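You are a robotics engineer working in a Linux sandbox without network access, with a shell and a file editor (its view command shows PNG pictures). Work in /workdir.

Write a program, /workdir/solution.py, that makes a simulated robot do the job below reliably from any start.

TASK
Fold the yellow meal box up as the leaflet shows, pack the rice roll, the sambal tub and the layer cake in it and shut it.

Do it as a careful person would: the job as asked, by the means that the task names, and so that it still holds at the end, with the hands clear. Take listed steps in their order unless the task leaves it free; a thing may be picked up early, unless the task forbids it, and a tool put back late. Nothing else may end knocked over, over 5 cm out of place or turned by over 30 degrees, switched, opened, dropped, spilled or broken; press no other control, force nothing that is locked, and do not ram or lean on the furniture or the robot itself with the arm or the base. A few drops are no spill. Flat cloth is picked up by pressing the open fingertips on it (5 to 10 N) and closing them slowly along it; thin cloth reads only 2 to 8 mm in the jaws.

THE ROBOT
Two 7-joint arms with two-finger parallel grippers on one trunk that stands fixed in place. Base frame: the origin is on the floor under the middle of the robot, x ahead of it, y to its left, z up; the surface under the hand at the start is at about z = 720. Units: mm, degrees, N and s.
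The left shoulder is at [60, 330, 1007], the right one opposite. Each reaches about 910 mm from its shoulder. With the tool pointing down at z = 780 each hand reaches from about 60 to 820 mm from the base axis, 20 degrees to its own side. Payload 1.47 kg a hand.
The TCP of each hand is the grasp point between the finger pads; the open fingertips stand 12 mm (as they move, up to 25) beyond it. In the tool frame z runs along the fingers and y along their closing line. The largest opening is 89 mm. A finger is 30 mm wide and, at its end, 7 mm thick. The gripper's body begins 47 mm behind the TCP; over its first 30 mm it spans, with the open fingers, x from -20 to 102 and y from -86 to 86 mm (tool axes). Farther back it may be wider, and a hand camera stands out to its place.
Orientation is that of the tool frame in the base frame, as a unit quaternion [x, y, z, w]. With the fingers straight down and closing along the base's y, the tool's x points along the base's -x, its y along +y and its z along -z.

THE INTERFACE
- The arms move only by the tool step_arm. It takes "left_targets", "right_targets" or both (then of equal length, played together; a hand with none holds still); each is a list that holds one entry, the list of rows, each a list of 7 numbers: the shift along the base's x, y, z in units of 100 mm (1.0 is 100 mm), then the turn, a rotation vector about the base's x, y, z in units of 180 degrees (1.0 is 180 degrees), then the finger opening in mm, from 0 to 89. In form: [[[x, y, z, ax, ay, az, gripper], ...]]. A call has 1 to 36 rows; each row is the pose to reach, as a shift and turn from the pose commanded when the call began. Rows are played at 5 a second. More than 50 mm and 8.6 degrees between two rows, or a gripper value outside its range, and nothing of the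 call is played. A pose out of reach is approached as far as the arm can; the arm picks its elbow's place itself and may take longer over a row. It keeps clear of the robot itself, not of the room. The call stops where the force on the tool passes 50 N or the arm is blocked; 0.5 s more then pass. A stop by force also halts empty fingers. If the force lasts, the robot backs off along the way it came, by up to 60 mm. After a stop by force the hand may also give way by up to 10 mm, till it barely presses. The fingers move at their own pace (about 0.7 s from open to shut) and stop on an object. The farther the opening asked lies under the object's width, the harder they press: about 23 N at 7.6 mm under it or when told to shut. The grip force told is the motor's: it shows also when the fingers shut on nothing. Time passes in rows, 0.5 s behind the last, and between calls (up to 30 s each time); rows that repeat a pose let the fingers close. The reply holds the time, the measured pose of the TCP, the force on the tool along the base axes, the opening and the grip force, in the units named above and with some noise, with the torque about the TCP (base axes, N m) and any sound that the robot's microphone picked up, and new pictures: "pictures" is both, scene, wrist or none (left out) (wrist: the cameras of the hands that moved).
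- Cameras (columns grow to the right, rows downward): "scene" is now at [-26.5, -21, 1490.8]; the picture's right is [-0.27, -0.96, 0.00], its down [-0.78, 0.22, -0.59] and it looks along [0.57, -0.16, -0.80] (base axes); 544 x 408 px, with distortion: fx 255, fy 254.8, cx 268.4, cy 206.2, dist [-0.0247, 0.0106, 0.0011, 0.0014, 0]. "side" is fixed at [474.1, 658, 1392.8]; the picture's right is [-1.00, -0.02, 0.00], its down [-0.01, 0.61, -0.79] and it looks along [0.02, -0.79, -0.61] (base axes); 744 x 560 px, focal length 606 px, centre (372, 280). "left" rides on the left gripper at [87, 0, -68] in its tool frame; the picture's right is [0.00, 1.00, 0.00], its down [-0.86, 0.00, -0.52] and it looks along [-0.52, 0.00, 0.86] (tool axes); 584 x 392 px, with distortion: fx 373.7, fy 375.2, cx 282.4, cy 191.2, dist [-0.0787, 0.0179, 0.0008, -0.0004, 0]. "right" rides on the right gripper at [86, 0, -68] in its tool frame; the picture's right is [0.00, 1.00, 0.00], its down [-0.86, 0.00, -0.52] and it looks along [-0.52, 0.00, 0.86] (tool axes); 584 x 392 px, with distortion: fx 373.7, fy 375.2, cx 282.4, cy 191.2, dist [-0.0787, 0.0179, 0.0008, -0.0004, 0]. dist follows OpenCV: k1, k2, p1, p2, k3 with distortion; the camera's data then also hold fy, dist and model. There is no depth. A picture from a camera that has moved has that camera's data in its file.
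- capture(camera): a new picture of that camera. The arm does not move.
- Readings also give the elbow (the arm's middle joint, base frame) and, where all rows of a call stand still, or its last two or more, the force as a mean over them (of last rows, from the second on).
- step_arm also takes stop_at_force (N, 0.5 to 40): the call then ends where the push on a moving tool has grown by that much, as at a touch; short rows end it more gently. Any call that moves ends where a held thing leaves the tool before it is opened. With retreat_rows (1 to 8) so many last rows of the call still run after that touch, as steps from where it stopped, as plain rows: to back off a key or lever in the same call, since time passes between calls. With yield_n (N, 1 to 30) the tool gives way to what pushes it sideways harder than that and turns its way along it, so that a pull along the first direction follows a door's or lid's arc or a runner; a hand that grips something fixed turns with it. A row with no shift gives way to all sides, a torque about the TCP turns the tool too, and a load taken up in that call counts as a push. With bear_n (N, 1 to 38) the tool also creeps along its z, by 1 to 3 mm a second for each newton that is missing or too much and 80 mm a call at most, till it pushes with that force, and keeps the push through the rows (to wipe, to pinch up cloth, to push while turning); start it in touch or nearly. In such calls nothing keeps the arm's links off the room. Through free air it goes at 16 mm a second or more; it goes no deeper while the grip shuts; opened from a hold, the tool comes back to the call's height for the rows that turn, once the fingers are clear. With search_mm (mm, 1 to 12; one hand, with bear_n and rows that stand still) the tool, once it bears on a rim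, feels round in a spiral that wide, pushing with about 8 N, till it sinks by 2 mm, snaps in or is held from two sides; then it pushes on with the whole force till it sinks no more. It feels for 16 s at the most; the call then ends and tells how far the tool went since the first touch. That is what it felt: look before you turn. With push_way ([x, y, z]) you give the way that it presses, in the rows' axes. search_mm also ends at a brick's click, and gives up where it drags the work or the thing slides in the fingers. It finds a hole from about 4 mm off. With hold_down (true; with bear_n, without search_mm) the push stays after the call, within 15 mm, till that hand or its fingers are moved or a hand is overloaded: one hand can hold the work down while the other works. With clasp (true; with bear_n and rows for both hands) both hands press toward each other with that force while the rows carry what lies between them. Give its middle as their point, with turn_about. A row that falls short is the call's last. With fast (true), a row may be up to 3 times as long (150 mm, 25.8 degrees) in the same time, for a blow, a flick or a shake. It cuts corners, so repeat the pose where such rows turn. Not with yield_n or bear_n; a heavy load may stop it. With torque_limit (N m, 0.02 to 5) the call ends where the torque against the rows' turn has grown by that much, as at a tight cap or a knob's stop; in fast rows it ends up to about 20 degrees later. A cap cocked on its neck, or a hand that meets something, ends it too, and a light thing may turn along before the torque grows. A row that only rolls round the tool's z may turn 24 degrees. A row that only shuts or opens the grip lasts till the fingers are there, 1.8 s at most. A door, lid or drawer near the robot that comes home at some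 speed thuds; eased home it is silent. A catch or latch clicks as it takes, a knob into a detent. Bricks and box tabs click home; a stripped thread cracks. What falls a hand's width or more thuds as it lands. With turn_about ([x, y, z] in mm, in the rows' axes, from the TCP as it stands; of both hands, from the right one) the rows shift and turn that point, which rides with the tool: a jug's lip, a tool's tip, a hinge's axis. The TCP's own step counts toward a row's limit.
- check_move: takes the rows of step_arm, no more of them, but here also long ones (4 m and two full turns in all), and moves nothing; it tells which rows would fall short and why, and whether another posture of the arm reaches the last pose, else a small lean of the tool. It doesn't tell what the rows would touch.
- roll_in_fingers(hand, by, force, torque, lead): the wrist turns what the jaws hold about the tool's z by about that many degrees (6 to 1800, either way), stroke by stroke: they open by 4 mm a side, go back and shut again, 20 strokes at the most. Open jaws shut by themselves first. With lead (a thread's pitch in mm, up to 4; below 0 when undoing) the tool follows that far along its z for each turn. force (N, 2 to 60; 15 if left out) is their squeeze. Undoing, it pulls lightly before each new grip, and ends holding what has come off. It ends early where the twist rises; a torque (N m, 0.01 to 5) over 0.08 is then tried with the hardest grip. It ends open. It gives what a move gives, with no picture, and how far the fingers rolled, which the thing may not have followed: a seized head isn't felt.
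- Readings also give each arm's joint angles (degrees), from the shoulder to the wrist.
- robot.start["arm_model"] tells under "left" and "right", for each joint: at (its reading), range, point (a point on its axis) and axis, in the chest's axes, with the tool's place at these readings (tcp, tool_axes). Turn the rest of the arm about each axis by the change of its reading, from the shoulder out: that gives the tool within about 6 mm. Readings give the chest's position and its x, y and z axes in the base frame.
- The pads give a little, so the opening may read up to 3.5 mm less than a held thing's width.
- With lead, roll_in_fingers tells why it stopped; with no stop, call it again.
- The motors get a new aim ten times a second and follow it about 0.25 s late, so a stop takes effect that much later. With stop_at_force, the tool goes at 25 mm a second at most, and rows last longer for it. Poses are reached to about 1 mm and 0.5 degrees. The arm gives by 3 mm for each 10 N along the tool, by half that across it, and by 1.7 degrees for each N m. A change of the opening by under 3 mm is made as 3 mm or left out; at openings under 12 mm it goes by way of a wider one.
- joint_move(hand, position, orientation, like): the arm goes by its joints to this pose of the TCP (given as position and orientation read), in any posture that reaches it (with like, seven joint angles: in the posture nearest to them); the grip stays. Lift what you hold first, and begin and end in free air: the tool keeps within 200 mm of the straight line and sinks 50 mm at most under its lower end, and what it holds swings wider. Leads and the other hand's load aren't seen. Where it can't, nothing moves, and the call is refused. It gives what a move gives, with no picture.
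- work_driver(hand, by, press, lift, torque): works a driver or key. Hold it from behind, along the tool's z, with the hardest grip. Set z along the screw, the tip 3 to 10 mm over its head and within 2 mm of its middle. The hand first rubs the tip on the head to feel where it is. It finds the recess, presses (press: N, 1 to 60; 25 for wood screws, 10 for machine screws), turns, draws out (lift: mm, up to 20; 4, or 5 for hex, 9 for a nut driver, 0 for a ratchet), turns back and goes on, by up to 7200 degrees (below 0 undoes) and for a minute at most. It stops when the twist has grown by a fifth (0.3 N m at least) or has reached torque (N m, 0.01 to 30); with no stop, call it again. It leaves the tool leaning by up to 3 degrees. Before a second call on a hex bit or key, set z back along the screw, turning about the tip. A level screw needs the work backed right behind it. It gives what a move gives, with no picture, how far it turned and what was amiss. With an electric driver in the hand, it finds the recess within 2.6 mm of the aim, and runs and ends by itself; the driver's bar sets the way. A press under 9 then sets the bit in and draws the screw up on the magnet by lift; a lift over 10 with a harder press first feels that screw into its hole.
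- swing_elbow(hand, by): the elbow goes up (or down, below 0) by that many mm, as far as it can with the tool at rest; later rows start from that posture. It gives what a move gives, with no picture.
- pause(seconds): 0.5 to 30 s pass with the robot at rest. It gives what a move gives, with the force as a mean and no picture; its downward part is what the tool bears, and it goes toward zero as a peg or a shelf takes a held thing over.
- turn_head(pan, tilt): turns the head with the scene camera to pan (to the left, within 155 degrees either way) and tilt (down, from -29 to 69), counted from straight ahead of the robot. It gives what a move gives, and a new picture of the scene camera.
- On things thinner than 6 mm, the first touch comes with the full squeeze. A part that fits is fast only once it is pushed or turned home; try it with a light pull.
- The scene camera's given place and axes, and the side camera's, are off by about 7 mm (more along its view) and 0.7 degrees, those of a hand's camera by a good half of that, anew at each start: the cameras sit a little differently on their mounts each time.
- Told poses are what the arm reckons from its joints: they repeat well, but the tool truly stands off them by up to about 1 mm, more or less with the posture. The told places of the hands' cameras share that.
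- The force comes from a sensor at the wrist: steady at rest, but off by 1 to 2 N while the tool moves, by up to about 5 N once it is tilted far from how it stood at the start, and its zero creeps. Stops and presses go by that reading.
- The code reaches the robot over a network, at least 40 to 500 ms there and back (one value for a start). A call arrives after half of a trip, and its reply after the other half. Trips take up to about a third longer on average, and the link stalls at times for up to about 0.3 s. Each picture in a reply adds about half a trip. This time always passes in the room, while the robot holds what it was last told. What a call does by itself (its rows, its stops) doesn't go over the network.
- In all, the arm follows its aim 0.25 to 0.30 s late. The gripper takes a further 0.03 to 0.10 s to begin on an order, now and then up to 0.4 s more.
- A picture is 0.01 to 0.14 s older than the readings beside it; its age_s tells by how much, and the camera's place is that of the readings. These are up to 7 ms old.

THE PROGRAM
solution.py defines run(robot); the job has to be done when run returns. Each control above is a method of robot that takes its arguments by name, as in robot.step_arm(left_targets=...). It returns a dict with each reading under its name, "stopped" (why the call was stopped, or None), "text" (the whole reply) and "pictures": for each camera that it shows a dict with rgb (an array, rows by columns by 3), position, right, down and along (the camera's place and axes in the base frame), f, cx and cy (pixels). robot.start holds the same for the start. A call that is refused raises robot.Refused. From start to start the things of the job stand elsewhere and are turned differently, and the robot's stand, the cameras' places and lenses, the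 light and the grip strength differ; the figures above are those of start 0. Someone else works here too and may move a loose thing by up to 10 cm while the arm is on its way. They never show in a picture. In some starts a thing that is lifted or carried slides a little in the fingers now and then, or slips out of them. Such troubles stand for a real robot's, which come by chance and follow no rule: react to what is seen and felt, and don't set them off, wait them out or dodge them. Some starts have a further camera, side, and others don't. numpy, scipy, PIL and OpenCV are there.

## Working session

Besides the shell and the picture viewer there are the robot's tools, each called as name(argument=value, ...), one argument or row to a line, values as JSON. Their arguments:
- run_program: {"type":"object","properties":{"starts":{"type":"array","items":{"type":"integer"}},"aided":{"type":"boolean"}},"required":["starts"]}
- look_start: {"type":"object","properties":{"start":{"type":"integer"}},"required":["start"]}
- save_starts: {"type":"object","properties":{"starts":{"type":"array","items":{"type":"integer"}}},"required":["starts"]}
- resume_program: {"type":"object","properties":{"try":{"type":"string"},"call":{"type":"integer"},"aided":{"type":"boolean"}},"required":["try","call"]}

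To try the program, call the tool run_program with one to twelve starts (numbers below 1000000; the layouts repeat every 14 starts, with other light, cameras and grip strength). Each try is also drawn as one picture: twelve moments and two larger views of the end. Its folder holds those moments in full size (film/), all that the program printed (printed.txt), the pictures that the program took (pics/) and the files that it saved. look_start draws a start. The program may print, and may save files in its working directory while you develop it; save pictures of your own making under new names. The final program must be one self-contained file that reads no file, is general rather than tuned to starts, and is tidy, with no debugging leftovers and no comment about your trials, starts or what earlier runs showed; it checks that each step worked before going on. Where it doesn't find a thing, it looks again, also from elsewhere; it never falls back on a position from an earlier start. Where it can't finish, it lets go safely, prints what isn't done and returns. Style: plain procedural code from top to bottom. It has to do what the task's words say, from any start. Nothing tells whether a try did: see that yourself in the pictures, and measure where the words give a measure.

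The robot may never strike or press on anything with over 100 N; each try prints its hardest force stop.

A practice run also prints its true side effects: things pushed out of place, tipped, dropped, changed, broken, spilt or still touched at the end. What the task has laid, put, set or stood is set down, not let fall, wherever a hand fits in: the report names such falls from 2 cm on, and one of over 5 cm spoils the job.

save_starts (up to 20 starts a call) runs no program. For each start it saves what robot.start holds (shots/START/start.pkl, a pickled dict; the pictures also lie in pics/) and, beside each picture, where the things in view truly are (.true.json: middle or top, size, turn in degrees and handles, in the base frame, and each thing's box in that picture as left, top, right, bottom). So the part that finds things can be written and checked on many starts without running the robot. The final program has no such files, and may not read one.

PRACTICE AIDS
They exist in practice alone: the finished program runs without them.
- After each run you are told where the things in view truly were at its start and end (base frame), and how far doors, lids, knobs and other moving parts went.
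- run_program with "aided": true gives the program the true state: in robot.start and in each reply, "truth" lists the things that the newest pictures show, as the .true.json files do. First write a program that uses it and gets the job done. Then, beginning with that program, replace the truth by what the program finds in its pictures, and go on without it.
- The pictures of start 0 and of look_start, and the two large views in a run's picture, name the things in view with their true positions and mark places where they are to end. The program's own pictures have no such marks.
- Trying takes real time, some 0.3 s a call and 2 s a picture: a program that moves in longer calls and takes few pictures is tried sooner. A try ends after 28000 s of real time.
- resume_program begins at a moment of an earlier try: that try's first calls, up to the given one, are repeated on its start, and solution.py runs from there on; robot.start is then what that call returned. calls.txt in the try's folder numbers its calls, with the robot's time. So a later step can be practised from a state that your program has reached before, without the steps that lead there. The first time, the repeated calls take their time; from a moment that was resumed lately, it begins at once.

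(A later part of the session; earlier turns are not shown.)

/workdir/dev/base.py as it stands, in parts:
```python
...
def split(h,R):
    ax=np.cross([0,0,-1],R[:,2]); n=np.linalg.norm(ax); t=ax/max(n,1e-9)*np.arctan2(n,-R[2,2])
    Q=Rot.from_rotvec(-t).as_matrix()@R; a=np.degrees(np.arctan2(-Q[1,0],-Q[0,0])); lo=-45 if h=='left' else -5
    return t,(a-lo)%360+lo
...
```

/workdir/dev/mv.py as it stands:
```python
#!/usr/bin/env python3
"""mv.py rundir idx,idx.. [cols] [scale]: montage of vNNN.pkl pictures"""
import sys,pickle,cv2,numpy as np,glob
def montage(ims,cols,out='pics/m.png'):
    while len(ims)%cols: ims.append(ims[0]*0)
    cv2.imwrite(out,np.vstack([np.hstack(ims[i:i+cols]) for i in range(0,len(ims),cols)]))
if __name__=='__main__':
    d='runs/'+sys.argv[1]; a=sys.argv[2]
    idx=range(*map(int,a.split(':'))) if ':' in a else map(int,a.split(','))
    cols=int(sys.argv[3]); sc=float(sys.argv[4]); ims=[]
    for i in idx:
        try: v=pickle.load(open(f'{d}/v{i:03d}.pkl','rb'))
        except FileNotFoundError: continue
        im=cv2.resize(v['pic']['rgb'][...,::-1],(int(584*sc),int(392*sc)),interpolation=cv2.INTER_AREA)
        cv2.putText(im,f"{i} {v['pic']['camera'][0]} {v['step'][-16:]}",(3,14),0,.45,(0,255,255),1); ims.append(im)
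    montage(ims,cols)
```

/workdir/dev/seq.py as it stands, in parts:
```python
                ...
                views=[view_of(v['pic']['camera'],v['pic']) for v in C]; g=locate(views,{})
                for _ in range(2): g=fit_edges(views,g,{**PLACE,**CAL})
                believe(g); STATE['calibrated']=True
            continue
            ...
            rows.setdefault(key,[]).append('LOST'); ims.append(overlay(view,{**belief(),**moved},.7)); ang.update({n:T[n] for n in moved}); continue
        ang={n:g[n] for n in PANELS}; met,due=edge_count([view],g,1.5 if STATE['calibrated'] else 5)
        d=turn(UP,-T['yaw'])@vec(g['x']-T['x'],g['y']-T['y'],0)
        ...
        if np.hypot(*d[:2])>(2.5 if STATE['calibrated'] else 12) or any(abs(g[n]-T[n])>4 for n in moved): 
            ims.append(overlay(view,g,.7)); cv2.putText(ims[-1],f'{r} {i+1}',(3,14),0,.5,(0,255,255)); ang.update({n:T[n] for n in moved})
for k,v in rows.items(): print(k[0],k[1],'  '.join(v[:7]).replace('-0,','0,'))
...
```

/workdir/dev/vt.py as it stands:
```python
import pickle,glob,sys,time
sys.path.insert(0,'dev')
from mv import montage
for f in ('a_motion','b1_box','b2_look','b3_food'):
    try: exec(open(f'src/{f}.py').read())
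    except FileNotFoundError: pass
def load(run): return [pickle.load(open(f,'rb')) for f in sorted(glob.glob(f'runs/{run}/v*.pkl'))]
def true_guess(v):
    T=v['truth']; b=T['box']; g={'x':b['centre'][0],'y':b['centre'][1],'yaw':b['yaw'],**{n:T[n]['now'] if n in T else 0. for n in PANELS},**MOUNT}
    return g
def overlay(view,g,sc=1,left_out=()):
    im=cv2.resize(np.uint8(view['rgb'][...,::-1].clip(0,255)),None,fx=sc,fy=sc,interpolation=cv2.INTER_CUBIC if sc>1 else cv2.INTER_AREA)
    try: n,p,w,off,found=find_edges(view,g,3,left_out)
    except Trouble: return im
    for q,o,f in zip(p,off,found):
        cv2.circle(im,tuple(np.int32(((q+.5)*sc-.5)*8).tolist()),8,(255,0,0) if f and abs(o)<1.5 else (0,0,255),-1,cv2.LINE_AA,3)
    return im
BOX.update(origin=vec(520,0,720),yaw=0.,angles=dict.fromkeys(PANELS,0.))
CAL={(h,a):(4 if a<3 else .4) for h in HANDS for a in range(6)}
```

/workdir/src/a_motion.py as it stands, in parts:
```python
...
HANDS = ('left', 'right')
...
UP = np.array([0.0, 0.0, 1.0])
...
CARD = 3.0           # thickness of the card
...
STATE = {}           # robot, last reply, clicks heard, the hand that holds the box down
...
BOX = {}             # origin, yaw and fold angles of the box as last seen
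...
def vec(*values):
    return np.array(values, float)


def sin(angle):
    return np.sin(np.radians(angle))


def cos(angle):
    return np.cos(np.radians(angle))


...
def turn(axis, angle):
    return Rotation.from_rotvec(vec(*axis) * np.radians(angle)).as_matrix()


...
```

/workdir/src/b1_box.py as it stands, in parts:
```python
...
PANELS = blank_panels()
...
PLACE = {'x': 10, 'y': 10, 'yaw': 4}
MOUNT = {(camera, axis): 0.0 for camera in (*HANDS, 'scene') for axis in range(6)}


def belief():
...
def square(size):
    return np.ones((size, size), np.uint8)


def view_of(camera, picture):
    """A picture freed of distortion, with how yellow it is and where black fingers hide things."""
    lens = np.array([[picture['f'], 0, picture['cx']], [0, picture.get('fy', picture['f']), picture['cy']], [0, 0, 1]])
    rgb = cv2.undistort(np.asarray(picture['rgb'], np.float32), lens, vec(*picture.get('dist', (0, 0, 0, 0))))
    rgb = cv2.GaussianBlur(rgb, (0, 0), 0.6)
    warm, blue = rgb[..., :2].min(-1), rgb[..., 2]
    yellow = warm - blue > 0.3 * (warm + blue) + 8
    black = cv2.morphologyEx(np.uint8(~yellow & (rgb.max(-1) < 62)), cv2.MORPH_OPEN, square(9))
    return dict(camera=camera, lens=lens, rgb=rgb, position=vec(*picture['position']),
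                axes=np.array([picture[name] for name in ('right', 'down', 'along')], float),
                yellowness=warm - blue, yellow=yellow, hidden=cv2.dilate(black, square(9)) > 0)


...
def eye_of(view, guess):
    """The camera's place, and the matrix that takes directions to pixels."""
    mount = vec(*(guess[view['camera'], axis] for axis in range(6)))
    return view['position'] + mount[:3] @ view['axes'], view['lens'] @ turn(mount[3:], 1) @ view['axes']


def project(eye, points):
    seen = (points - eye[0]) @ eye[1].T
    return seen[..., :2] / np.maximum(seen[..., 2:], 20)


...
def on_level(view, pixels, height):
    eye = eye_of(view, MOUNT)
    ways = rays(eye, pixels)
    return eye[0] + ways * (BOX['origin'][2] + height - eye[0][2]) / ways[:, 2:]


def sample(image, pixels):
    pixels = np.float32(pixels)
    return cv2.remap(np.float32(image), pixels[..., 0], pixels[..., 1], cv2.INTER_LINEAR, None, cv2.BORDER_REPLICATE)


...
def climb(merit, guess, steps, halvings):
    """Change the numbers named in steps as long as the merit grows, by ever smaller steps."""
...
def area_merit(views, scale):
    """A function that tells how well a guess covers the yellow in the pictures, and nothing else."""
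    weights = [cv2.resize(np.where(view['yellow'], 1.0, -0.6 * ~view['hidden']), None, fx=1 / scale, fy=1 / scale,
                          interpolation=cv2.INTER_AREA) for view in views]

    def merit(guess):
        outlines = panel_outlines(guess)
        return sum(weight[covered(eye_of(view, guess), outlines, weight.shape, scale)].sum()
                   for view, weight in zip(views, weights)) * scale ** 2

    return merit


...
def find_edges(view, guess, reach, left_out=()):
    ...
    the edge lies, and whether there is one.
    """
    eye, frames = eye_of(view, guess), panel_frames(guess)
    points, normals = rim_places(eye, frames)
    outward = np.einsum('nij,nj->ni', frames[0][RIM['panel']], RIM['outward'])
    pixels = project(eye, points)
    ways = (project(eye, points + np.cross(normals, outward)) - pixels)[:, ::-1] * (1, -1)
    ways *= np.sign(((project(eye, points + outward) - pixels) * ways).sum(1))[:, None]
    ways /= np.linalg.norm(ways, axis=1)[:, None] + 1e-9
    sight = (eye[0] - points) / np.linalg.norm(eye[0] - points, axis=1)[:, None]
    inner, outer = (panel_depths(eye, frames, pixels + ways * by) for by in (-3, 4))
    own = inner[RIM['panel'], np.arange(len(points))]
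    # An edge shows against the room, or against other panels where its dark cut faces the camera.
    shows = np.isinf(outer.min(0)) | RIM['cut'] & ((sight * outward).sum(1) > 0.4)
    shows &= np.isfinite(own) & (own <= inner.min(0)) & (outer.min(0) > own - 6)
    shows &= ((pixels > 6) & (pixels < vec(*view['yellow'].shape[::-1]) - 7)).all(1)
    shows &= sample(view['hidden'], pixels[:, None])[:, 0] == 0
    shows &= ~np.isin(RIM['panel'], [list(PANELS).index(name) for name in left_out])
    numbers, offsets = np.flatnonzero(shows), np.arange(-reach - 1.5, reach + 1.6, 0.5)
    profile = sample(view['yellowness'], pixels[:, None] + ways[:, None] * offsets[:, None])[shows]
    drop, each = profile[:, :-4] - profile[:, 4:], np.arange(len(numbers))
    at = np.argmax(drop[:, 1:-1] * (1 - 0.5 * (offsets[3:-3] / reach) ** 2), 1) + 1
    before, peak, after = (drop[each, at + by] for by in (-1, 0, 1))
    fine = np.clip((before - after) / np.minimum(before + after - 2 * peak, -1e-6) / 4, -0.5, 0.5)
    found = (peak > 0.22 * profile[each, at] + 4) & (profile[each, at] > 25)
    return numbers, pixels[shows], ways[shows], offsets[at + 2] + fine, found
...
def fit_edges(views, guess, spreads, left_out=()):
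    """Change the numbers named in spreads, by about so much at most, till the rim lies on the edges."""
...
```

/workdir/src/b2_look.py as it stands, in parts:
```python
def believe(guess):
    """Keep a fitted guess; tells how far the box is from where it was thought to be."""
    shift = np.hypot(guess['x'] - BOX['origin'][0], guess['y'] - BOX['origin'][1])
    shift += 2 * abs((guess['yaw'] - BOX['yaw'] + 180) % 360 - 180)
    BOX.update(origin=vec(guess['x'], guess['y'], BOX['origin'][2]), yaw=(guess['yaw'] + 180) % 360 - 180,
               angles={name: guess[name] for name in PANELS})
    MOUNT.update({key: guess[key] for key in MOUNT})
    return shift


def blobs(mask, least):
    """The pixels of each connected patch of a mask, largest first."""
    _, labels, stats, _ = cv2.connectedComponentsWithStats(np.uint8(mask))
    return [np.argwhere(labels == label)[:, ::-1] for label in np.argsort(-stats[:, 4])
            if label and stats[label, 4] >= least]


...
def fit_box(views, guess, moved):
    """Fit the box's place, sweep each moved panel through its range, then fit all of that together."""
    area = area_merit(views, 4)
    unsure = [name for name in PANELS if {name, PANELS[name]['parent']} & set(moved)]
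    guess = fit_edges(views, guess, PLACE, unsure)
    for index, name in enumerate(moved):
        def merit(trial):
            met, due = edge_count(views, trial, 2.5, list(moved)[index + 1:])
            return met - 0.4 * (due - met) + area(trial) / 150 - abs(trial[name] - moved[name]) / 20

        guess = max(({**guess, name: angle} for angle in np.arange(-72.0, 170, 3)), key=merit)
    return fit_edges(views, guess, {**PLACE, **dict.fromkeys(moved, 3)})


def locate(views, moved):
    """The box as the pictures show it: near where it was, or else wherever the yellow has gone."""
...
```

```bash
cd /workdir; python3 - <<'E'
s=open('src/b2_look.py').read()
s=s.replace("    MOUNT.update({key: guess[key] for key in MOUNT})\n","")
s=s.replace('''    guess = fit_edges(views, guess, PLACE, unsure)
''','''    spreads = PLACE if STATE['calibrated'] else {**PLACE, **MOUNT_PLAY}
    guess = fit_edges(views, guess, spreads, unsure)
''').replace("{**PLACE, **dict.fromkeys(moved, 3)}","{**spreads, **dict.fromkeys(moved, 3)}").replace("1.5 if STATE['calibrated'] else 5","1.5")
open('src/b2_look.py','w').write(s)
s=open('src/b1_box.py').read()
s=s.replace('''MOUNT = {(camera, axis): 0.0 for camera in (*HANDS, 'scene') for axis in range(6)}
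''','''MOUNT = {(camera, axis): 0.0 for camera in (*HANDS, 'scene') for axis in range(6)}
MOUNT_PLAY = {(hand, axis): 4 if axis < 3 else 0.4 for hand in HANDS for axis in range(6)}
''')
open('src/b1_box.py','w').write(s)
s=open('dev/seq.py').read()
s=s.replace("                for _ in range(2): g=fit_edges(views,g,{**PLACE,**CAL})\n","                MOUNT.update({k:g[k] for k in MOUNT})\n").replace("1.5 if STATE['calibrated'] else 5","1.5")
open('dev/seq.py','w').write(s)
E
time python3 dev/seq.py 049_start0,051_start1,051_start4,051_start7,051_start11
```

```text
lay out the blank 1 4,2,-0|99/284  -2,-2,0|99/239  1,-3,0|98/199  1,2,-0|99/264  -2,1,1|92/252
lay out the blank 2 -2,2,0|95/233  3,3,-1|98/287  -3,2,-0|95/238  -5,2,0|94/248  -3,-2,0|98/236  -5,2,0|95/264  1,0,0|97/200
d up the left side 1 -1,0,0|77/236  1,-1,0|88/209  1,-1,-1|90/200  -1,0,0|88/205  -1,0,0|88/151
d up the left side 2 -1,0,0|79/237  0,-1,0|88/207  0,-1,-1|89/200  -1,-1,0|89/206  -1,0,0|87/157
d up the left side 3 0,0,1|67/233 -0 -1 -1  2,0,-0|92/214 -0 -1 -1  1,-1,0|92/190 -1 -1 -1  0,0,0|95/204 -0 -1 -1  0,-1,0|94/169 -0 -0 -1
 up the right side 1 0,-2,1|98/175  1,-1,-0|96/217  0,1,0|98/222  0,0,0|98/182  0,0,0|89/220
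 up the right side 2 0,-2,1|98/180  1,-1,-0|96/219  0,0,0|99/216  0,0,-0|98/184  0,0,0|88/220
 up the right side 3 0,-1,1|83/145 -0 -1 -0  2,-1,-0|80/180 -0 -0 -1  0,0,0|83/180 +0 -0 -1  -1,0,-0|80/151 -0 -1 -0  0,0,0|77/207 -0 -0 +0
 in the front ears 1 1,-1,1|97/132  1,-1,1|99/135  0,0,-0|91/155  -1,0,-0|94/117  0,-1,-0|86/159
 in the front ears 2 0,0,1|95/144  1,-1,1|96/153  0,0,-0|87/161  -1,0,-0|96/138  0,-1,-0|86/166
 in the front ears 3 0,0,1|95/144 +2  1,-1,1|96/129 +1  0,1,-0|89/149 +2  -1,0,-0|97/147 +1  -1,0,-0|88/152 +2
 in the front ears 4 1,0,1|94/137 +1  1,0,-0|80/145 +2  0,1,-0|88/147 +1  0,0,0|96/124 +0  0,-1,0|94/154 +0
d in the back ears 1 0,-1,1|81/136  1,0,-0|77/142  1,1,0|61/129  0,-1,0|94/136  1,-1,0|87/139
d in the back ears 2 0,-1,1|82/134  1,-1,-0|74/144  1,1,0|65/126  0,-1,0|95/140  1,-1,0|89/138
d in the back ears 3 0,-2,1|76/135 +2  1,0,0|75/150 +2  2,1,-0|70/111 +3  0,-1,0|92/134 +2  1,0,-0|85/141 +2
d in the back ears 4 1,-1,1|82/139 +1  2,-1,0|78/135 +1  2,1,-0|68/131 +0  0,-1,0|93/125 +1  1,0,-0|84/147 +1
ock the front wall 1 1,0,0|93/147  1,0,-0|88/150  1,1,-1|85/147  0,1,-0|91/146  1,0,0|90/153
ock the front wall 2 0,-1,0|92/146  1,0,-0|86/145  1,1,-1|88/154  0,1,-0|91/144  1,0,0|91/153
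ock the front wall 3 1,-1,0|64/185 +0 +0 +0  1,-1,-0|77/182 +4 +1 +0  2,0,0|67/175 +0 -0 +1  0,-1,-0|77/188 +0 +0 +7  1,-1,0|80/178 +0 +0 +0
draw the box over 1 1,-1,-0|72/74  1,-6,-0|57/73  0,-1,-0|72/74  -1,-1,-1|77/75  0,-2,-0|75/70
ease the left wing 1 2,0,0|87/166  1,1,0|92/168  0,0,0|88/169  0,0,-0|91/181  1,1,0|94/169
ease the left wing 2 1,0,0|80/166  2,1,0|88/168  1,0,0|86/173  0,0,0|86/179  1,1,0|89/169
ease the left wing 3 2,0,0|77/156 +13  2,1,0|85/161 -41  1,0,0|60/210 -37  0,0,-0|85/161 +1  0,0,-0|63/203 -37
ase the right wing 1 1,-1,0|85/165  2,0,0|91/162  1,0,0|90/168  0,0,-0|95/164  -1,0,-0|86/167
ase the right wing 2 1,-1,0|79/166  2,0,0|89/164  1,0,0|91/165  0,-1,-0|92/166  0,-1,-0|85/168
ase the right wing 3 1,-1,0|71/128 +14  2,0,0|86/130 +15  1,0,0|78/128 -46  1,-1,0|82/127 -45  1,0,-0|87/132 -45
crease the flap 1 1,-1,0|75/141  1,1,0|89/157  1,1,0|87/141  -1,0,-0|91/141  -1,1,-0|91/148
crease the flap 2 0,-1,0|63/141  1,1,0|87/154  -1,0,0|82/152  -1,0,-0|90/143  -1,1,-0|86/154
crease the flap 3 LOST  1,0,-0|83/130 -0  -1,-3,0|74/129 -5  -1,-1,0|86/93 -0  -1,-1,-0|82/128 -1
aise the back wall 1 0,-2,0|53/95  0,0,-0|79/94  LOST  -1,-1,-0|81/80  LOST
aise the back wall 2 0,-2,0|62/99  0,-2,-0|73/119  LOST  -1,-5,0|56/137  -1,0,-0|75/96
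aise the back wall 3 LOST  2,-1,0|69/172 -4 -9  0,-1,0|55/170 -6 -7  0,-2,-0|63/170 -6 -6  0,0,-0|85/161 -2 -12
pack the rice roll 1 1,-1,1|69/119 -31  3,-1,0|60/116 -21  1,0,1|57/130 -26  0,0,0|61/110 -26  0,0,0|52/119 -15
ack the sambal tub 1 1,-1,1|63/113  2,-2,0|59/109  1,0,1|61/116  -1,0,0|57/106  LOST
ack the layer cake 1 1,-1,1|64/118  2,-2,0|59/108  1,0,1|52/106  0,0,0|56/103  0,0,0|54/119
shut the lid 1 1,-2,0|63/146  2,-2,0|66/146  1,1,1|53/157  0,-1,0|55/137  0,0,0|53/158
shut the lid 2 1,-1,0|88/67 +8 -8 -140  1,-3,-0|73/78 +9 -3 -158  0,-1,-0|94/69 +14 -15 -144  0,0,-0|74/39 +9 -8 -6  0,-1,-2|65/85 +16 -14 +6
36
real	1m49.131s
user	1m49.143s
sys	0m0.499s
```

View /workdir/pics/m.png

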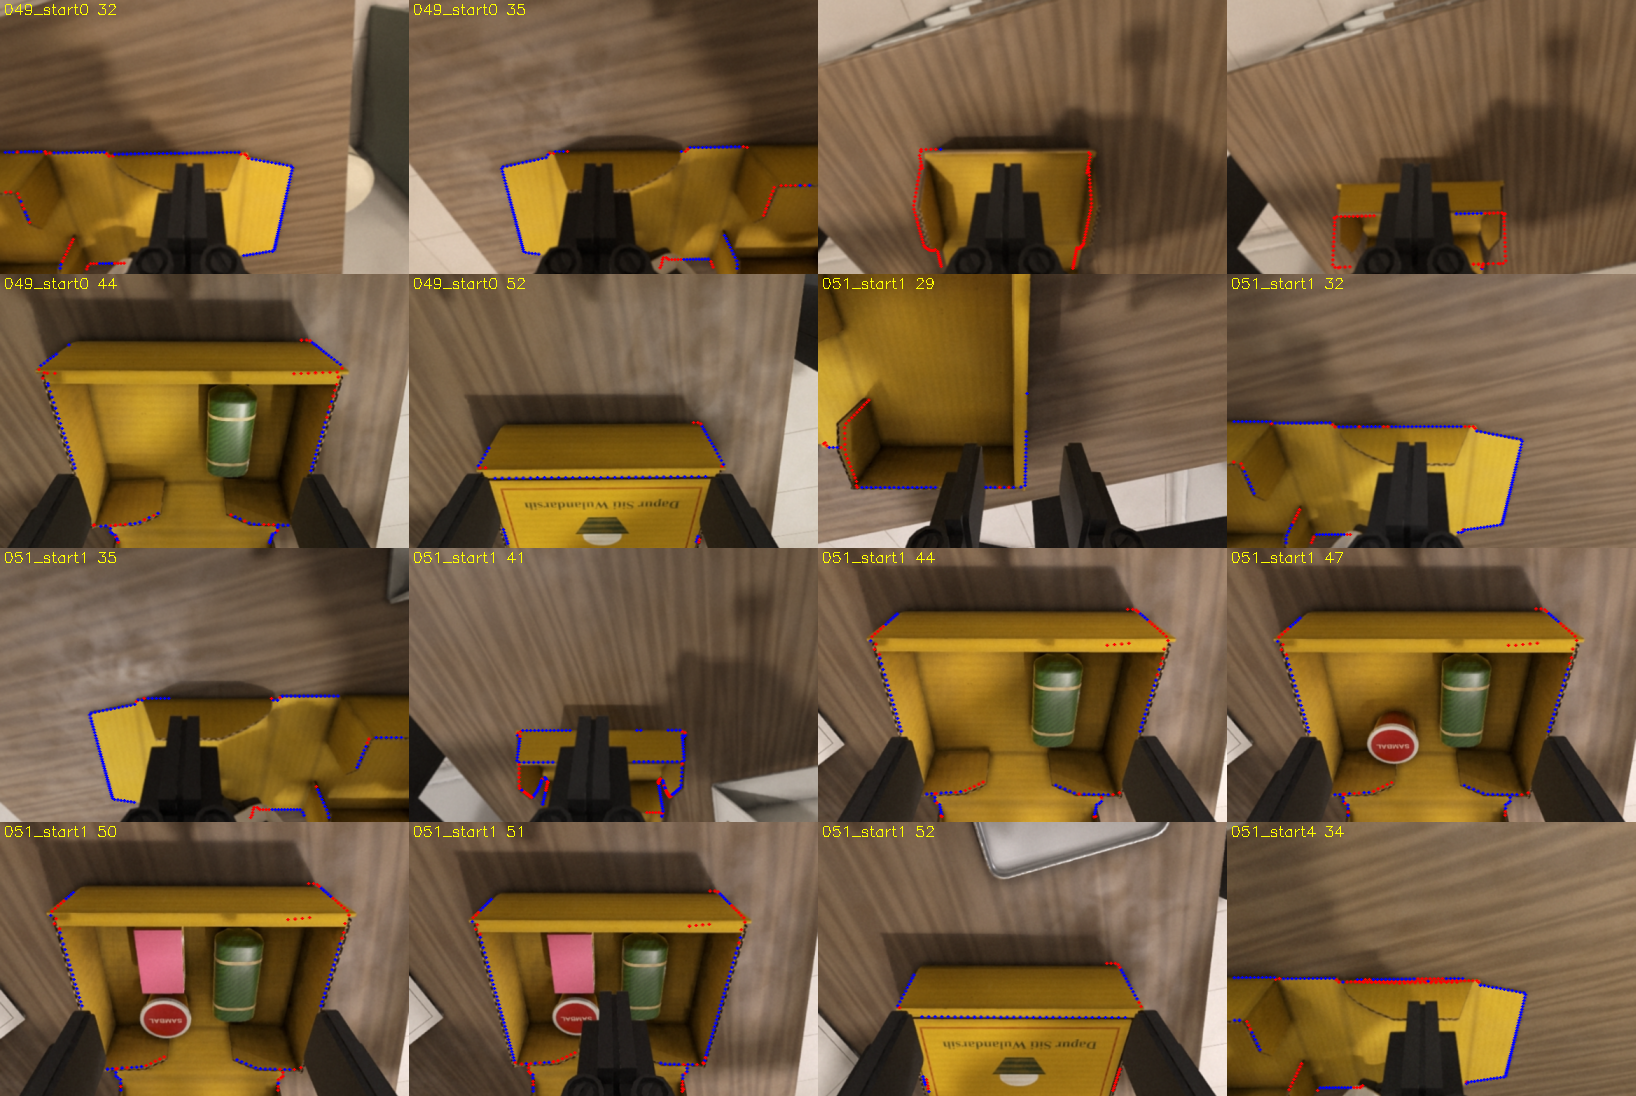

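```bash
cd /workdir; python3 - <<'E'
s=open('src/b1_box.py').read()
s=s.replace("hidden=cv2.dilate(black, square(9)) > 0)","black=black > 0)").replace("~view['hidden']","~view['black']")
s=s.replace("    shows &= sample(view['hidden'], pixels[:, None])[:, 0] == 0\n","    shows &= sample(view['black'], (pixels - ways * 4)[:, None])[:, 0] == 0\n")
open('src/b1_box.py','w').write(s)
E
cat >> dev/vt.py <<'E'
def calib(V):
    for k in MOUNT: MOUNT[k]=0.
    C=[v for v in V if v['step'].startswith('calib')]; T=true_guess(C[-1]); STATE['calibrated']=False
    BOX.update(origin=vec(T['x'],T['y'],720),yaw=T['yaw'],angles=dict.fromkeys(PANELS,0.))
    g=locate([vw(v) for v in C],{}); MOUNT.update({k:g[k] for k in MOUNT}); STATE['calibrated']=True
def vw(v): return view_of(v['pic']['camera'],v['pic'])
E
cat > /tmp/t3.py <<'E'
exec(open('dev/vt.py').read())
V=load('051_start7'); calib(V); ims=[]
for i in (30,34,39,46):
    v=V[i-1]; g=fit_edges([vw(v)],true_guess(v),PLACE); im=overlay(vw(v),g,1.6); ims.append(im[127:,67:-67] if i!=46 else im[100:600,67:-67])
montage(ims,2)
E
python3 /tmp/t3.py
```

```text
(no output)
```

View /workdir/pics/m.png

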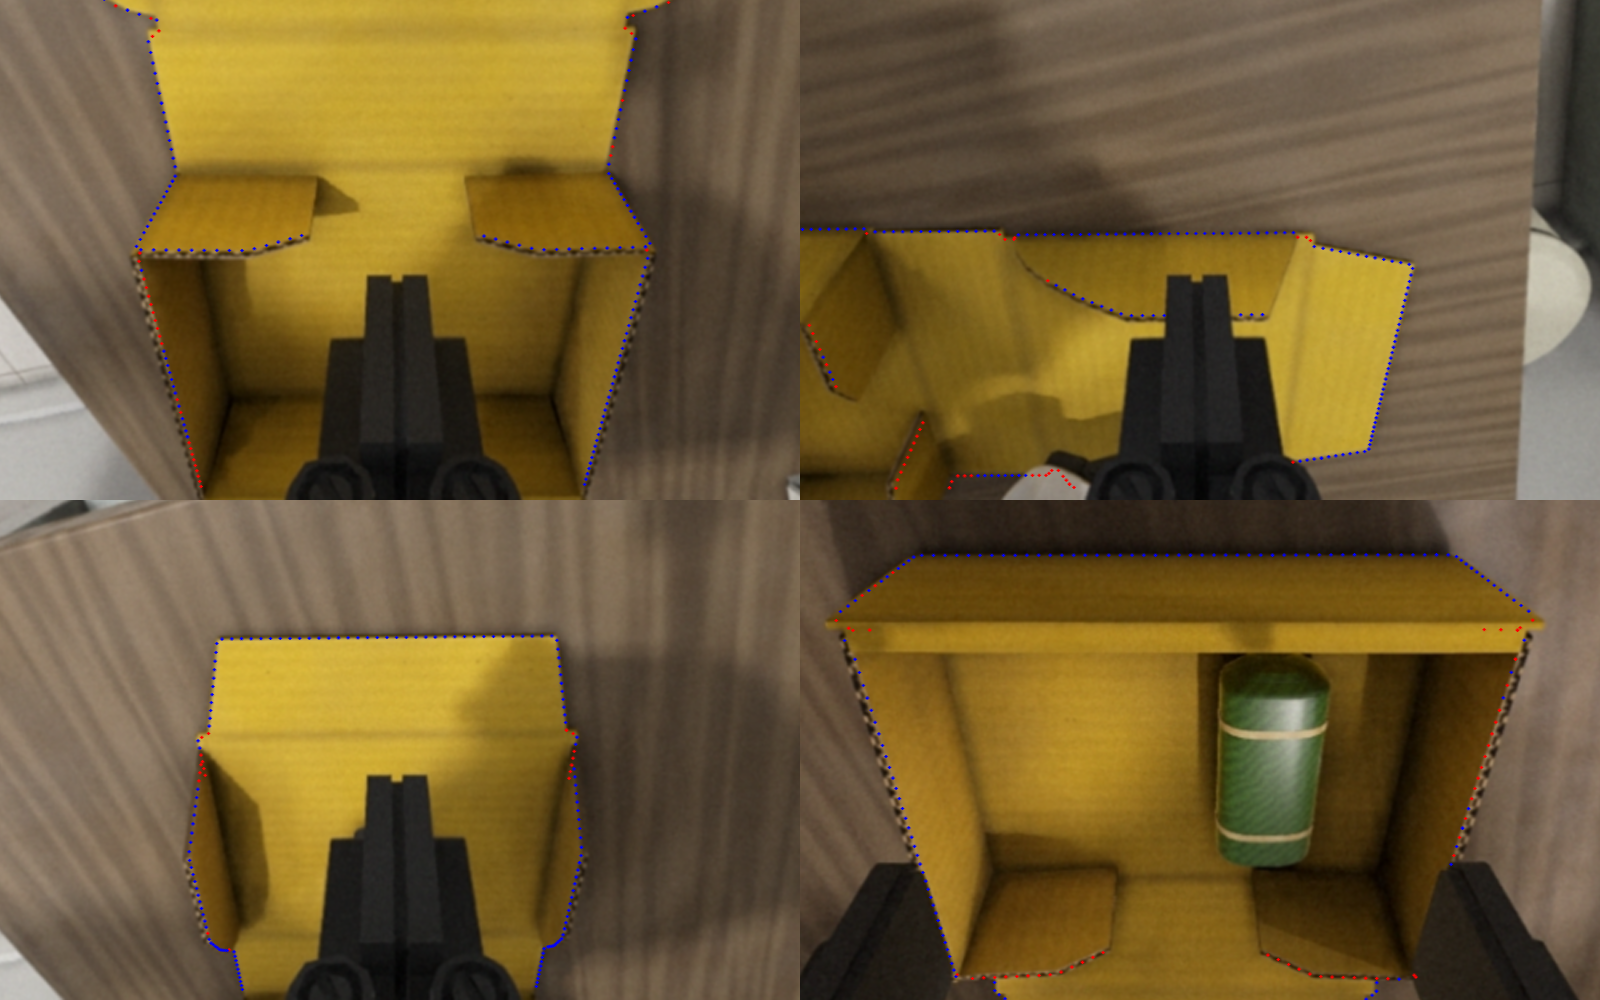

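```bash
cd /workdir; python3 - <<'E'
s=open('src/b1_box.py').read()
s=s.replace('''    ways /= np.linalg.norm(ways, axis=1)[:, None] + 1e-9
    sight = (eye[0] - points) / np.linalg.norm(eye[0] - points, axis=1)[:, None]
''','''    ways /= np.linalg.norm(ways, axis=1)[:, None] + 1e-9
    sight = (eye[0] - points) / np.linalg.norm(eye[0] - points, axis=1)[:, None]
''').replace('''    shows &= np.isfinite(own) & (own <= inner.min(0)) & (outer.min(0) > own - 6)
''','''    shows &= abs((sight * normals).sum(1)) > 0.22
    shows &= np.isfinite(own) & (own <= inner.min(0)) & (outer.min(0) > own - 6)
''')
open('src/b1_box.py','w').write(s)
E
cat > src/b3_food.py <<'E'


def solid(*layers):
    """The corners of a solid that is given as rectangles: half length, half width, height."""
    return vec(*((x * length, y * width, z) for length, width, z in layers for x in (-1, 1) for y in (-1, 1)))


# For each food: its width and how far the jaws close under that, how high over its foot the fingertips
# take it, its place in the box, and the shape of the part that has its colour.
FOODS = {
    'rice roll': dict(length=90, width=39, squeeze=5, height=4, place=(-32, 0),
                      shape=solid((35, 12, 1), (35, 19.5, 8), (45, 10, 8), (45, 10, 21), (35, 19.5, 21), (35, 11, 29))),
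    'sambal tub': dict(length=47, width=47, squeeze=4, height=12, place=(33, 38),
                       shape=vec(*((19.7 * cos(angle), 19.7 * sin(angle), 28) for angle in range(0, 360, 15)))),
    'layer cake': dict(length=60, width=36, squeeze=5, height=6, place=(33, -24),
                       shape=solid((30, 18, 25), (30, 18, 28))),
}
SEEN = {}            # where each food was last seen: the middle of its foot, and its yaw


def food_masks(view):
    """The pixels of the green leaf, the red lid and the pink icing."""
    red, green, blue = view['rgb'].transpose(2, 0, 1)
    reddish, tone = red > 1.4 * green + 12, (blue - green) / np.maximum(red - green, 1)
    pink = np.uint8(reddish & (tone > 0.13))
    leaf = np.uint8((green > 1.06 * red + 2) & (green > 1.12 * blue + 3)) & (1 - cv2.dilate(pink, square(7)))
    return {'rice roll': cv2.morphologyEx(cv2.morphologyEx(leaf, cv2.MORPH_OPEN, square(3)), cv2.MORPH_CLOSE, square(13)),
            'sambal tub': cv2.morphologyEx(np.uint8(reddish & (abs(tone + 0.05) < 0.18)), cv2.MORPH_OPEN, square(3)),
            'layer cake': cv2.morphologyEx(pink, cv2.MORPH_OPEN, square(7))}


def fit_food(view, pixels, shape):
    """Lay a shape over a patch of pixels; gives how well they match, its place and its yaw."""
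    def merit(guess):
        points = shape @ turn(UP, guess['yaw']).T + (guess['x'], guess['y'], foot)
        outline = cv2.convexHull(np.float32(project(eye, points)))
        common = cv2.intersectConvexConvex(outline, patch)[0]
        return common / (cv2.contourArea(outline) + cv2.contourArea(patch) - common)

    eye, foot = eye_of(view, MOUNT), BOX['origin'][2] + CARD
    patch = cv2.convexHull(np.float32(np.concatenate([pixels - 0.4, pixels + 0.4])))
    x, y, _ = on_level(view, patch[:, 0], CARD + shape[:, 2].mean()).mean(0)
    rough = max(({'x': x, 'y': y, 'yaw': yaw} for yaw in range(0, 180, 15)), key=merit)
    best = climb(merit, rough, {'x': 4, 'y': 4, 'yaw': 6}, 5)
    return merit(best), vec(best['x'], best['y'], foot), best['yaw']


def foods_in(view):
    """The foods that a picture shows on the table or in the box; they are also kept in SEEN."""
    found = {}
    for name, mask in food_masks(view).items():
        fits = [fit_food(view, pixels, FOODS[name]['shape']) for pixels in blobs(mask, 200)[:4]]
        fits = [fit for fit in fits if fit[0] > 0.72 and 280 < fit[1][0] < 820 and abs(fit[1][1]) < 780]
        if fits:
            found[name] = max(fits, key=lambda fit: fit[0])[1:]
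    SEEN.update(found)
    return found
E
cat > dev/food.py <<'E'
exec(open('dev/vt.py').read())
ims=[]
for r in sys.argv[1].split(','):
    V=load(r); calib(V); out=[]
    for i,v in enumerate(V):
        if not v['step'].startswith('pack'): continue
        view=vw(v); s=f'{i+1}:'; bad=False
        for name,mask in food_masks(view).items():
            T=v['truth'][name]; c=vec(*T['centre']); px=project(eye_of(view,MOUNT),c)
            inview=(px>45).all() and (px<vec(584,392)-45).all()
            fits=[fit_food(view,p,FOODS[name]['shape']) for p in blobs(mask,200)[:4]]
            b=max(fits,key=lambda f:f[0]) if fits else (0,c,0)
            if inview or b[0]>.6:
                d=b[1]-c; s+=f" {name[0]}{100*b[0]:.0f}({d[0]:.0f},{d[1]:.0f}"+(f",{(b[2]-T['yaw']+90)%180-90:.0f})" if name[0]!='s' else ')')
                bad|=b[0]<.75
        out.append(s.replace('-0','0'))
        if bad:
            im=np.uint8(view['rgb'][...,::-1].clip(0,255)).copy()
            for m,col in zip(food_masks(view).values(),((0,255,0),(0,255,255),(255,0,0))): cv2.drawContours(im,cv2.findContours(m,cv2.RETR_EXTERNAL,1)[0],-1,col)
            cv2.putText(im,f'{r} {i+1}',(3,14),0,.5,(0,255,255)); ims.append(cv2.resize(im,None,fx=.7,fy=.7,interpolation=cv2.INTER_AREA))
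    print(r,' | '.join(out))
if ims: montage(ims[:12],4)
E
python3 dev/food.py 049_start0,051_start1,051_start4,051_start7,051_start8,051_start11,051_start13
```

```text
049_start0 42: r95(1,0,1) s96(1,-2) l88(1,-2,4) | 43: r92(1,3,1) s94(1,0) | 44: r86(1,9,2) | 45: s96(1,-1) l87(1,-2,4) | 46: s94(1,0) | 47: r86(0,8,2) s97(0,0) | 48: l88(1,-2,3) | 49: l97(-1,-1,0) | 50: r86(0,9,2) s97(1,0) l87(2,3,-2)
051_start1 42: r96(0,-2,0) s96(0,-1) l96(0,-2,1) | 43: r95(-2,0,0) s97(0,0) | 44: r82(2,9,2) | 45: s96(0,-1) l97(0,-1,0) | 46: s95(1,-1) | 47: r82(1,9,3) s97(1,0) | 48: l96(0,-2,1) | 49: l98(-1,-1,0) | 50: r83(1,9,2) s97(1,0) l92(2,2,-1)
051_start4 44: r94(0,0,-1) s95(0,0) l87(-1,-1,-2) | 45: r95(1,0,0) s95(-1,0) | 46: r78(2,13,4) | 47: s96(0,0) l87(-1,0,-4) | 48: s95(0,0) l93(-3,-1,0) | 49: r77(4,15,4) s97(-1,1) | 50: l87(-2,-1,-3) | 51: l98(-1,1,0) | 52: r76(5,15,5) s97(0,1) l51(8,9,-13)
051_start7 44: r87(-1,-1,0) s97(-2,0) l95(-1,-1,0) | 45: r95(-3,2,0) s13(-3,-28) | 46: r85(-1,10,2) | 47: s95(-1,0) l95(-1,-1,0) | 48: s94(-1,0) l65(-8,-11,0) | 49: r85(-1,10,2) s96(0,1) | 50: l95(-1,-1,0) | 51: l97(-2,0,0) | 52: r84(-1,10,2) s96(0,0) l92(0,3,-1)
051_start8 44: r88(-1,0,0) s95(0,-2) l76(-1,-5,-8) | 45: r95(1,0,0) s94(2,0)
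051_start11 48: r84(-1,4,1) s97(0,0) l96(-1,-1,0) | 49: r96(0,0,0) s97(-1,0) | 50: r86(-1,9,0) | 51: s97(0,-1) l96(-1,-1,0) | 52: s97(-1,1) l98(-2,0,0) | 53: r86(-1,9,1) s97(0,1) | 54: l97(-1,-1,0) | 55: l98(-1,-1,0) | 56: r86(-1,9,2) s98(0,1) l96(0,2,-1)
051_start13 44: r87(2,4,1) s94(2,0) l92(2,1,-2) | 45: r96(-1,-1,0) s96(-1,-2) | 46: r89(1,9,1) | 47: s94(2,0) l92(2,1,-2) | 48: s95(-1,0) l99(-1,0,0)
```

View /workdir/pics/m.png

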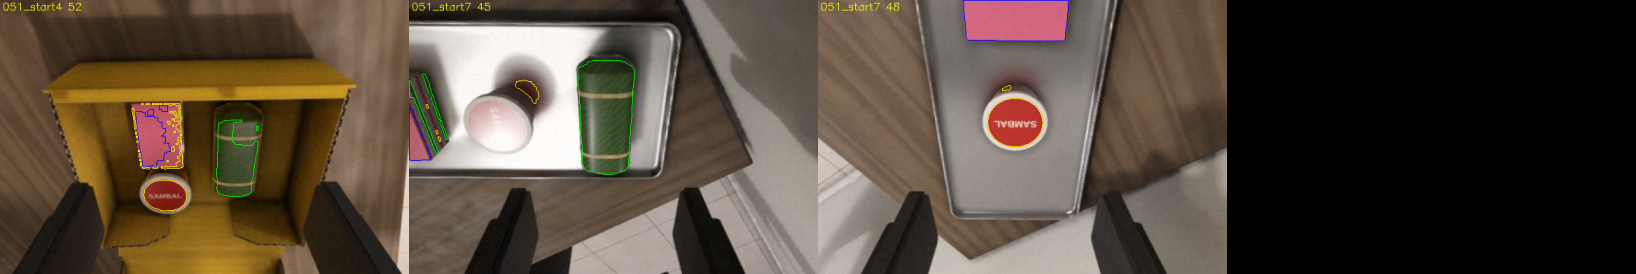

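```bash
cd /workdir; python3 - <<'E'
s=open('src/b3_food.py').read()
a=s.index('def food_masks'); b=s.index('def fit_food')
s=s[:a]+'''def food_patches(view):
    """For each food, the patches of pixels that have its colour: green leaf, red lid, pink icing."""
    def opened(mask, size):
        return cv2.morphologyEx(np.uint8(mask), cv2.MORPH_OPEN, square(size))

    def reddish(size, pink):
        return [pixels for pixels in blobs(opened(ruddy, size), 200)
                if (np.median(tone[pixels[:, 1], pixels[:, 0]]) > 0.05) == pink]

    red, green, blue = view['rgb'].transpose(2, 0, 1)
    tone = (blue - green) / np.maximum(red - green, 1)
    ruddy = (red > 1.4 * green + 12) & (tone > -0.3)
    leaf = (green > 0.97 * red) & (1.8 * green > red + blue + 3) & (cv2.dilate(np.uint8(ruddy), square(7)) == 0)
    return {'rice roll': blobs(cv2.morphologyEx(opened(leaf, 3), cv2.MORPH_CLOSE, square(13)), 200),
            'sambal tub': reddish(3, False), 'layer cake': reddish(7, True)}


'''+s[b:]
s=s.replace("for name, mask in food_masks(view).items():","for name, patches in food_patches(view).items():").replace("for pixels in blobs(mask, 200)[:4]]","for pixels in patches[:5]]")
open('src/b3_food.py','w').write(s)
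s=open('dev/food.py').read()
s=s.replace("for name,mask in food_masks(view).items():","for name,pp in food_patches(view).items():").replace("blobs(mask,200)[:4]","pp[:5]")
s=s.replace("for m,col in zip(food_masks(view).values(),((0,255,0),(0,255,255),(255,0,0))): cv2.drawContours(im,cv2.findContours(m,cv2.RETR_EXTERNAL,1)[0],-1,col)","for pp,col in zip(food_patches(view).values(),((0,255,0),(0,255,255),(255,0,0))): cv2.drawContours(im,[cv2.convexHull(np.int32(p)) for p in pp],-1,col)")
s=s.replace("                bad|=b[0]<.75","                bad|=b[0]<.75\n                q=np.int32(project(eye_of(view,MOUNT),c+UP*14)); c3=np.median(view['rgb'][q[1]-8:q[1]+8,q[0]-8:q[0]+8].reshape(-1,3),0) if inview else None\n                if inview: TONE.setdefault(name,[]).append((c3[2]-c3[1])/(c3[0]-c3[1]) if name[0]!='r' else c3[1]/c3[0])").replace("ims=[]","ims=[]; TONE={}")
s+="for k,v in TONE.items(): print(k,np.round(np.percentile(v,[0,10,50,90,100]),2))\n"
open('dev/food.py','w').write(s)
E
python3 dev/food.py 049_start0,051_start1,051_start4,051_start7,051_start8,051_start11,051_start13
```

```text
049_start0 42: r84(1,4,1) s96(1,-2) l96(0,-1,1) | 43: r84(1,4,0) s94(1,0) | 44: r91(1,8,0) | 45: s96(1,-1) l95(1,-1,1) | 46: s94(1,0) | 47: r91(0,7,1) s96(0,0) | 48: l95(1,-1,1) | 49: l98(-1,0,0) | 50: r90(0,7,1) s96(0,1) l98(2,2,0)
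051_start1 42: r97(0,-2,1) s96(0,-1) l98(0,-1,0) | 43: r95(-2,0,0) s97(0,0) | 44: r89(1,7,1) | 45: s96(0,-1) l97(0,-1,0) | 46: s95(1,-1) | 47: r89(1,6,1) s96(1,0) | 48: l98(0,-1,1) | 49: l98(0,-1,0) | 50: r89(1,7,1) s95(1,0) l98(1,1,1)
051_start4 44: r85(1,0,0) s95(0,0) l95(-1,1,-1) | 45: r94(0,2,0) s95(-1,0) | 46: r88(1,9,2) | 47: s96(0,0) l95(-1,1,0) | 48: s95(0,0) l96(-1,0,0) | 49: r88(1,8,2) s96(0,1) | 50: l95(-1,1,0) | 51: l97(0,1,0) | 52: r89(1,9,2) s95(0,1) l98(0,1,-1)
051_start7 44: r82(-2,-1,1) s97(-2,0) l65(-2,-2,1) | 45: r95(-3,2,0) s13(-3,-28) | 46: r89(-1,9,1) | 47: s95(-1,0) l62(-8,-10,52) | 48: s94(-1,0) l65(-8,-11,0) | 49: r89(-2,8,0) s96(0,1) | 50: l96(-1,0,0) | 51: l99(-1,0,0) | 52: r89(-1,8,1) s96(0,1) l98(0,2,0)
051_start8 44: r91(-1,1,0) s95(0,-2) l96(0,-1,-1) | 45: r92(0,5,0) s94(2,0)
051_start11 48: r84(-1,5,0) s97(0,0) l96(-1,-1,0) | 49: r96(-1,1,0) s97(-1,0) | 50: r91(-1,7,0) | 51: s97(0,-1) l96(-1,-1,0) | 52: s97(-1,1) l96(-2,0,0) | 53: r91(-1,7,0) s97(0,1) | 54: l97(-1,-1,0) | 55: l98(-1,-1,0) | 56: r91(-1,7,0) s98(0,1) l96(0,1,0)
051_start13 44: r86(2,3,0) s94(2,0) l92(2,1,-2) | 45: r96(-1,-1,0) s96(-1,-2) | 46: r93(1,7,1) | 47: s94(2,0) l92(2,1,-2) | 48: s95(-1,0) l98(-1,0,0)
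rice roll [1.14 1.15 1.2  1.42 1.5 ]
sambal tub [-0.2  -0.16 -0.09 -0.06 -0.03]
layer cake [0.15 0.17 0.23 0.29 0.31]
```

```bash
cd /workdir; sed -i 's/green > 0.97 \* red/green > 1.02 * red/' src/b3_food.py; cat > /tmp/t4.py <<'E'
exec(open('dev/vt.py').read())
V=load('051_start7'); calib(V); ims=[]
for i in (44,47,50):
    view=vw(V[i-1]); im=np.uint8(view['rgb'][...,::-1].clip(0,255)).copy(); m=im.copy()
    for pp,col in zip(food_patches(view).values(),((0,255,0),(0,255,255),(255,0,0))):
        for p in pp: m[p[:,1],p[:,0]]=col
    ims+= [cv2.resize(x[180:330,170:350],None,fx=1.5,fy=1.5) for x in (im,m)]
montage(ims,6)
E
python3 /tmp/t4.py
```

```text
(no output)
```

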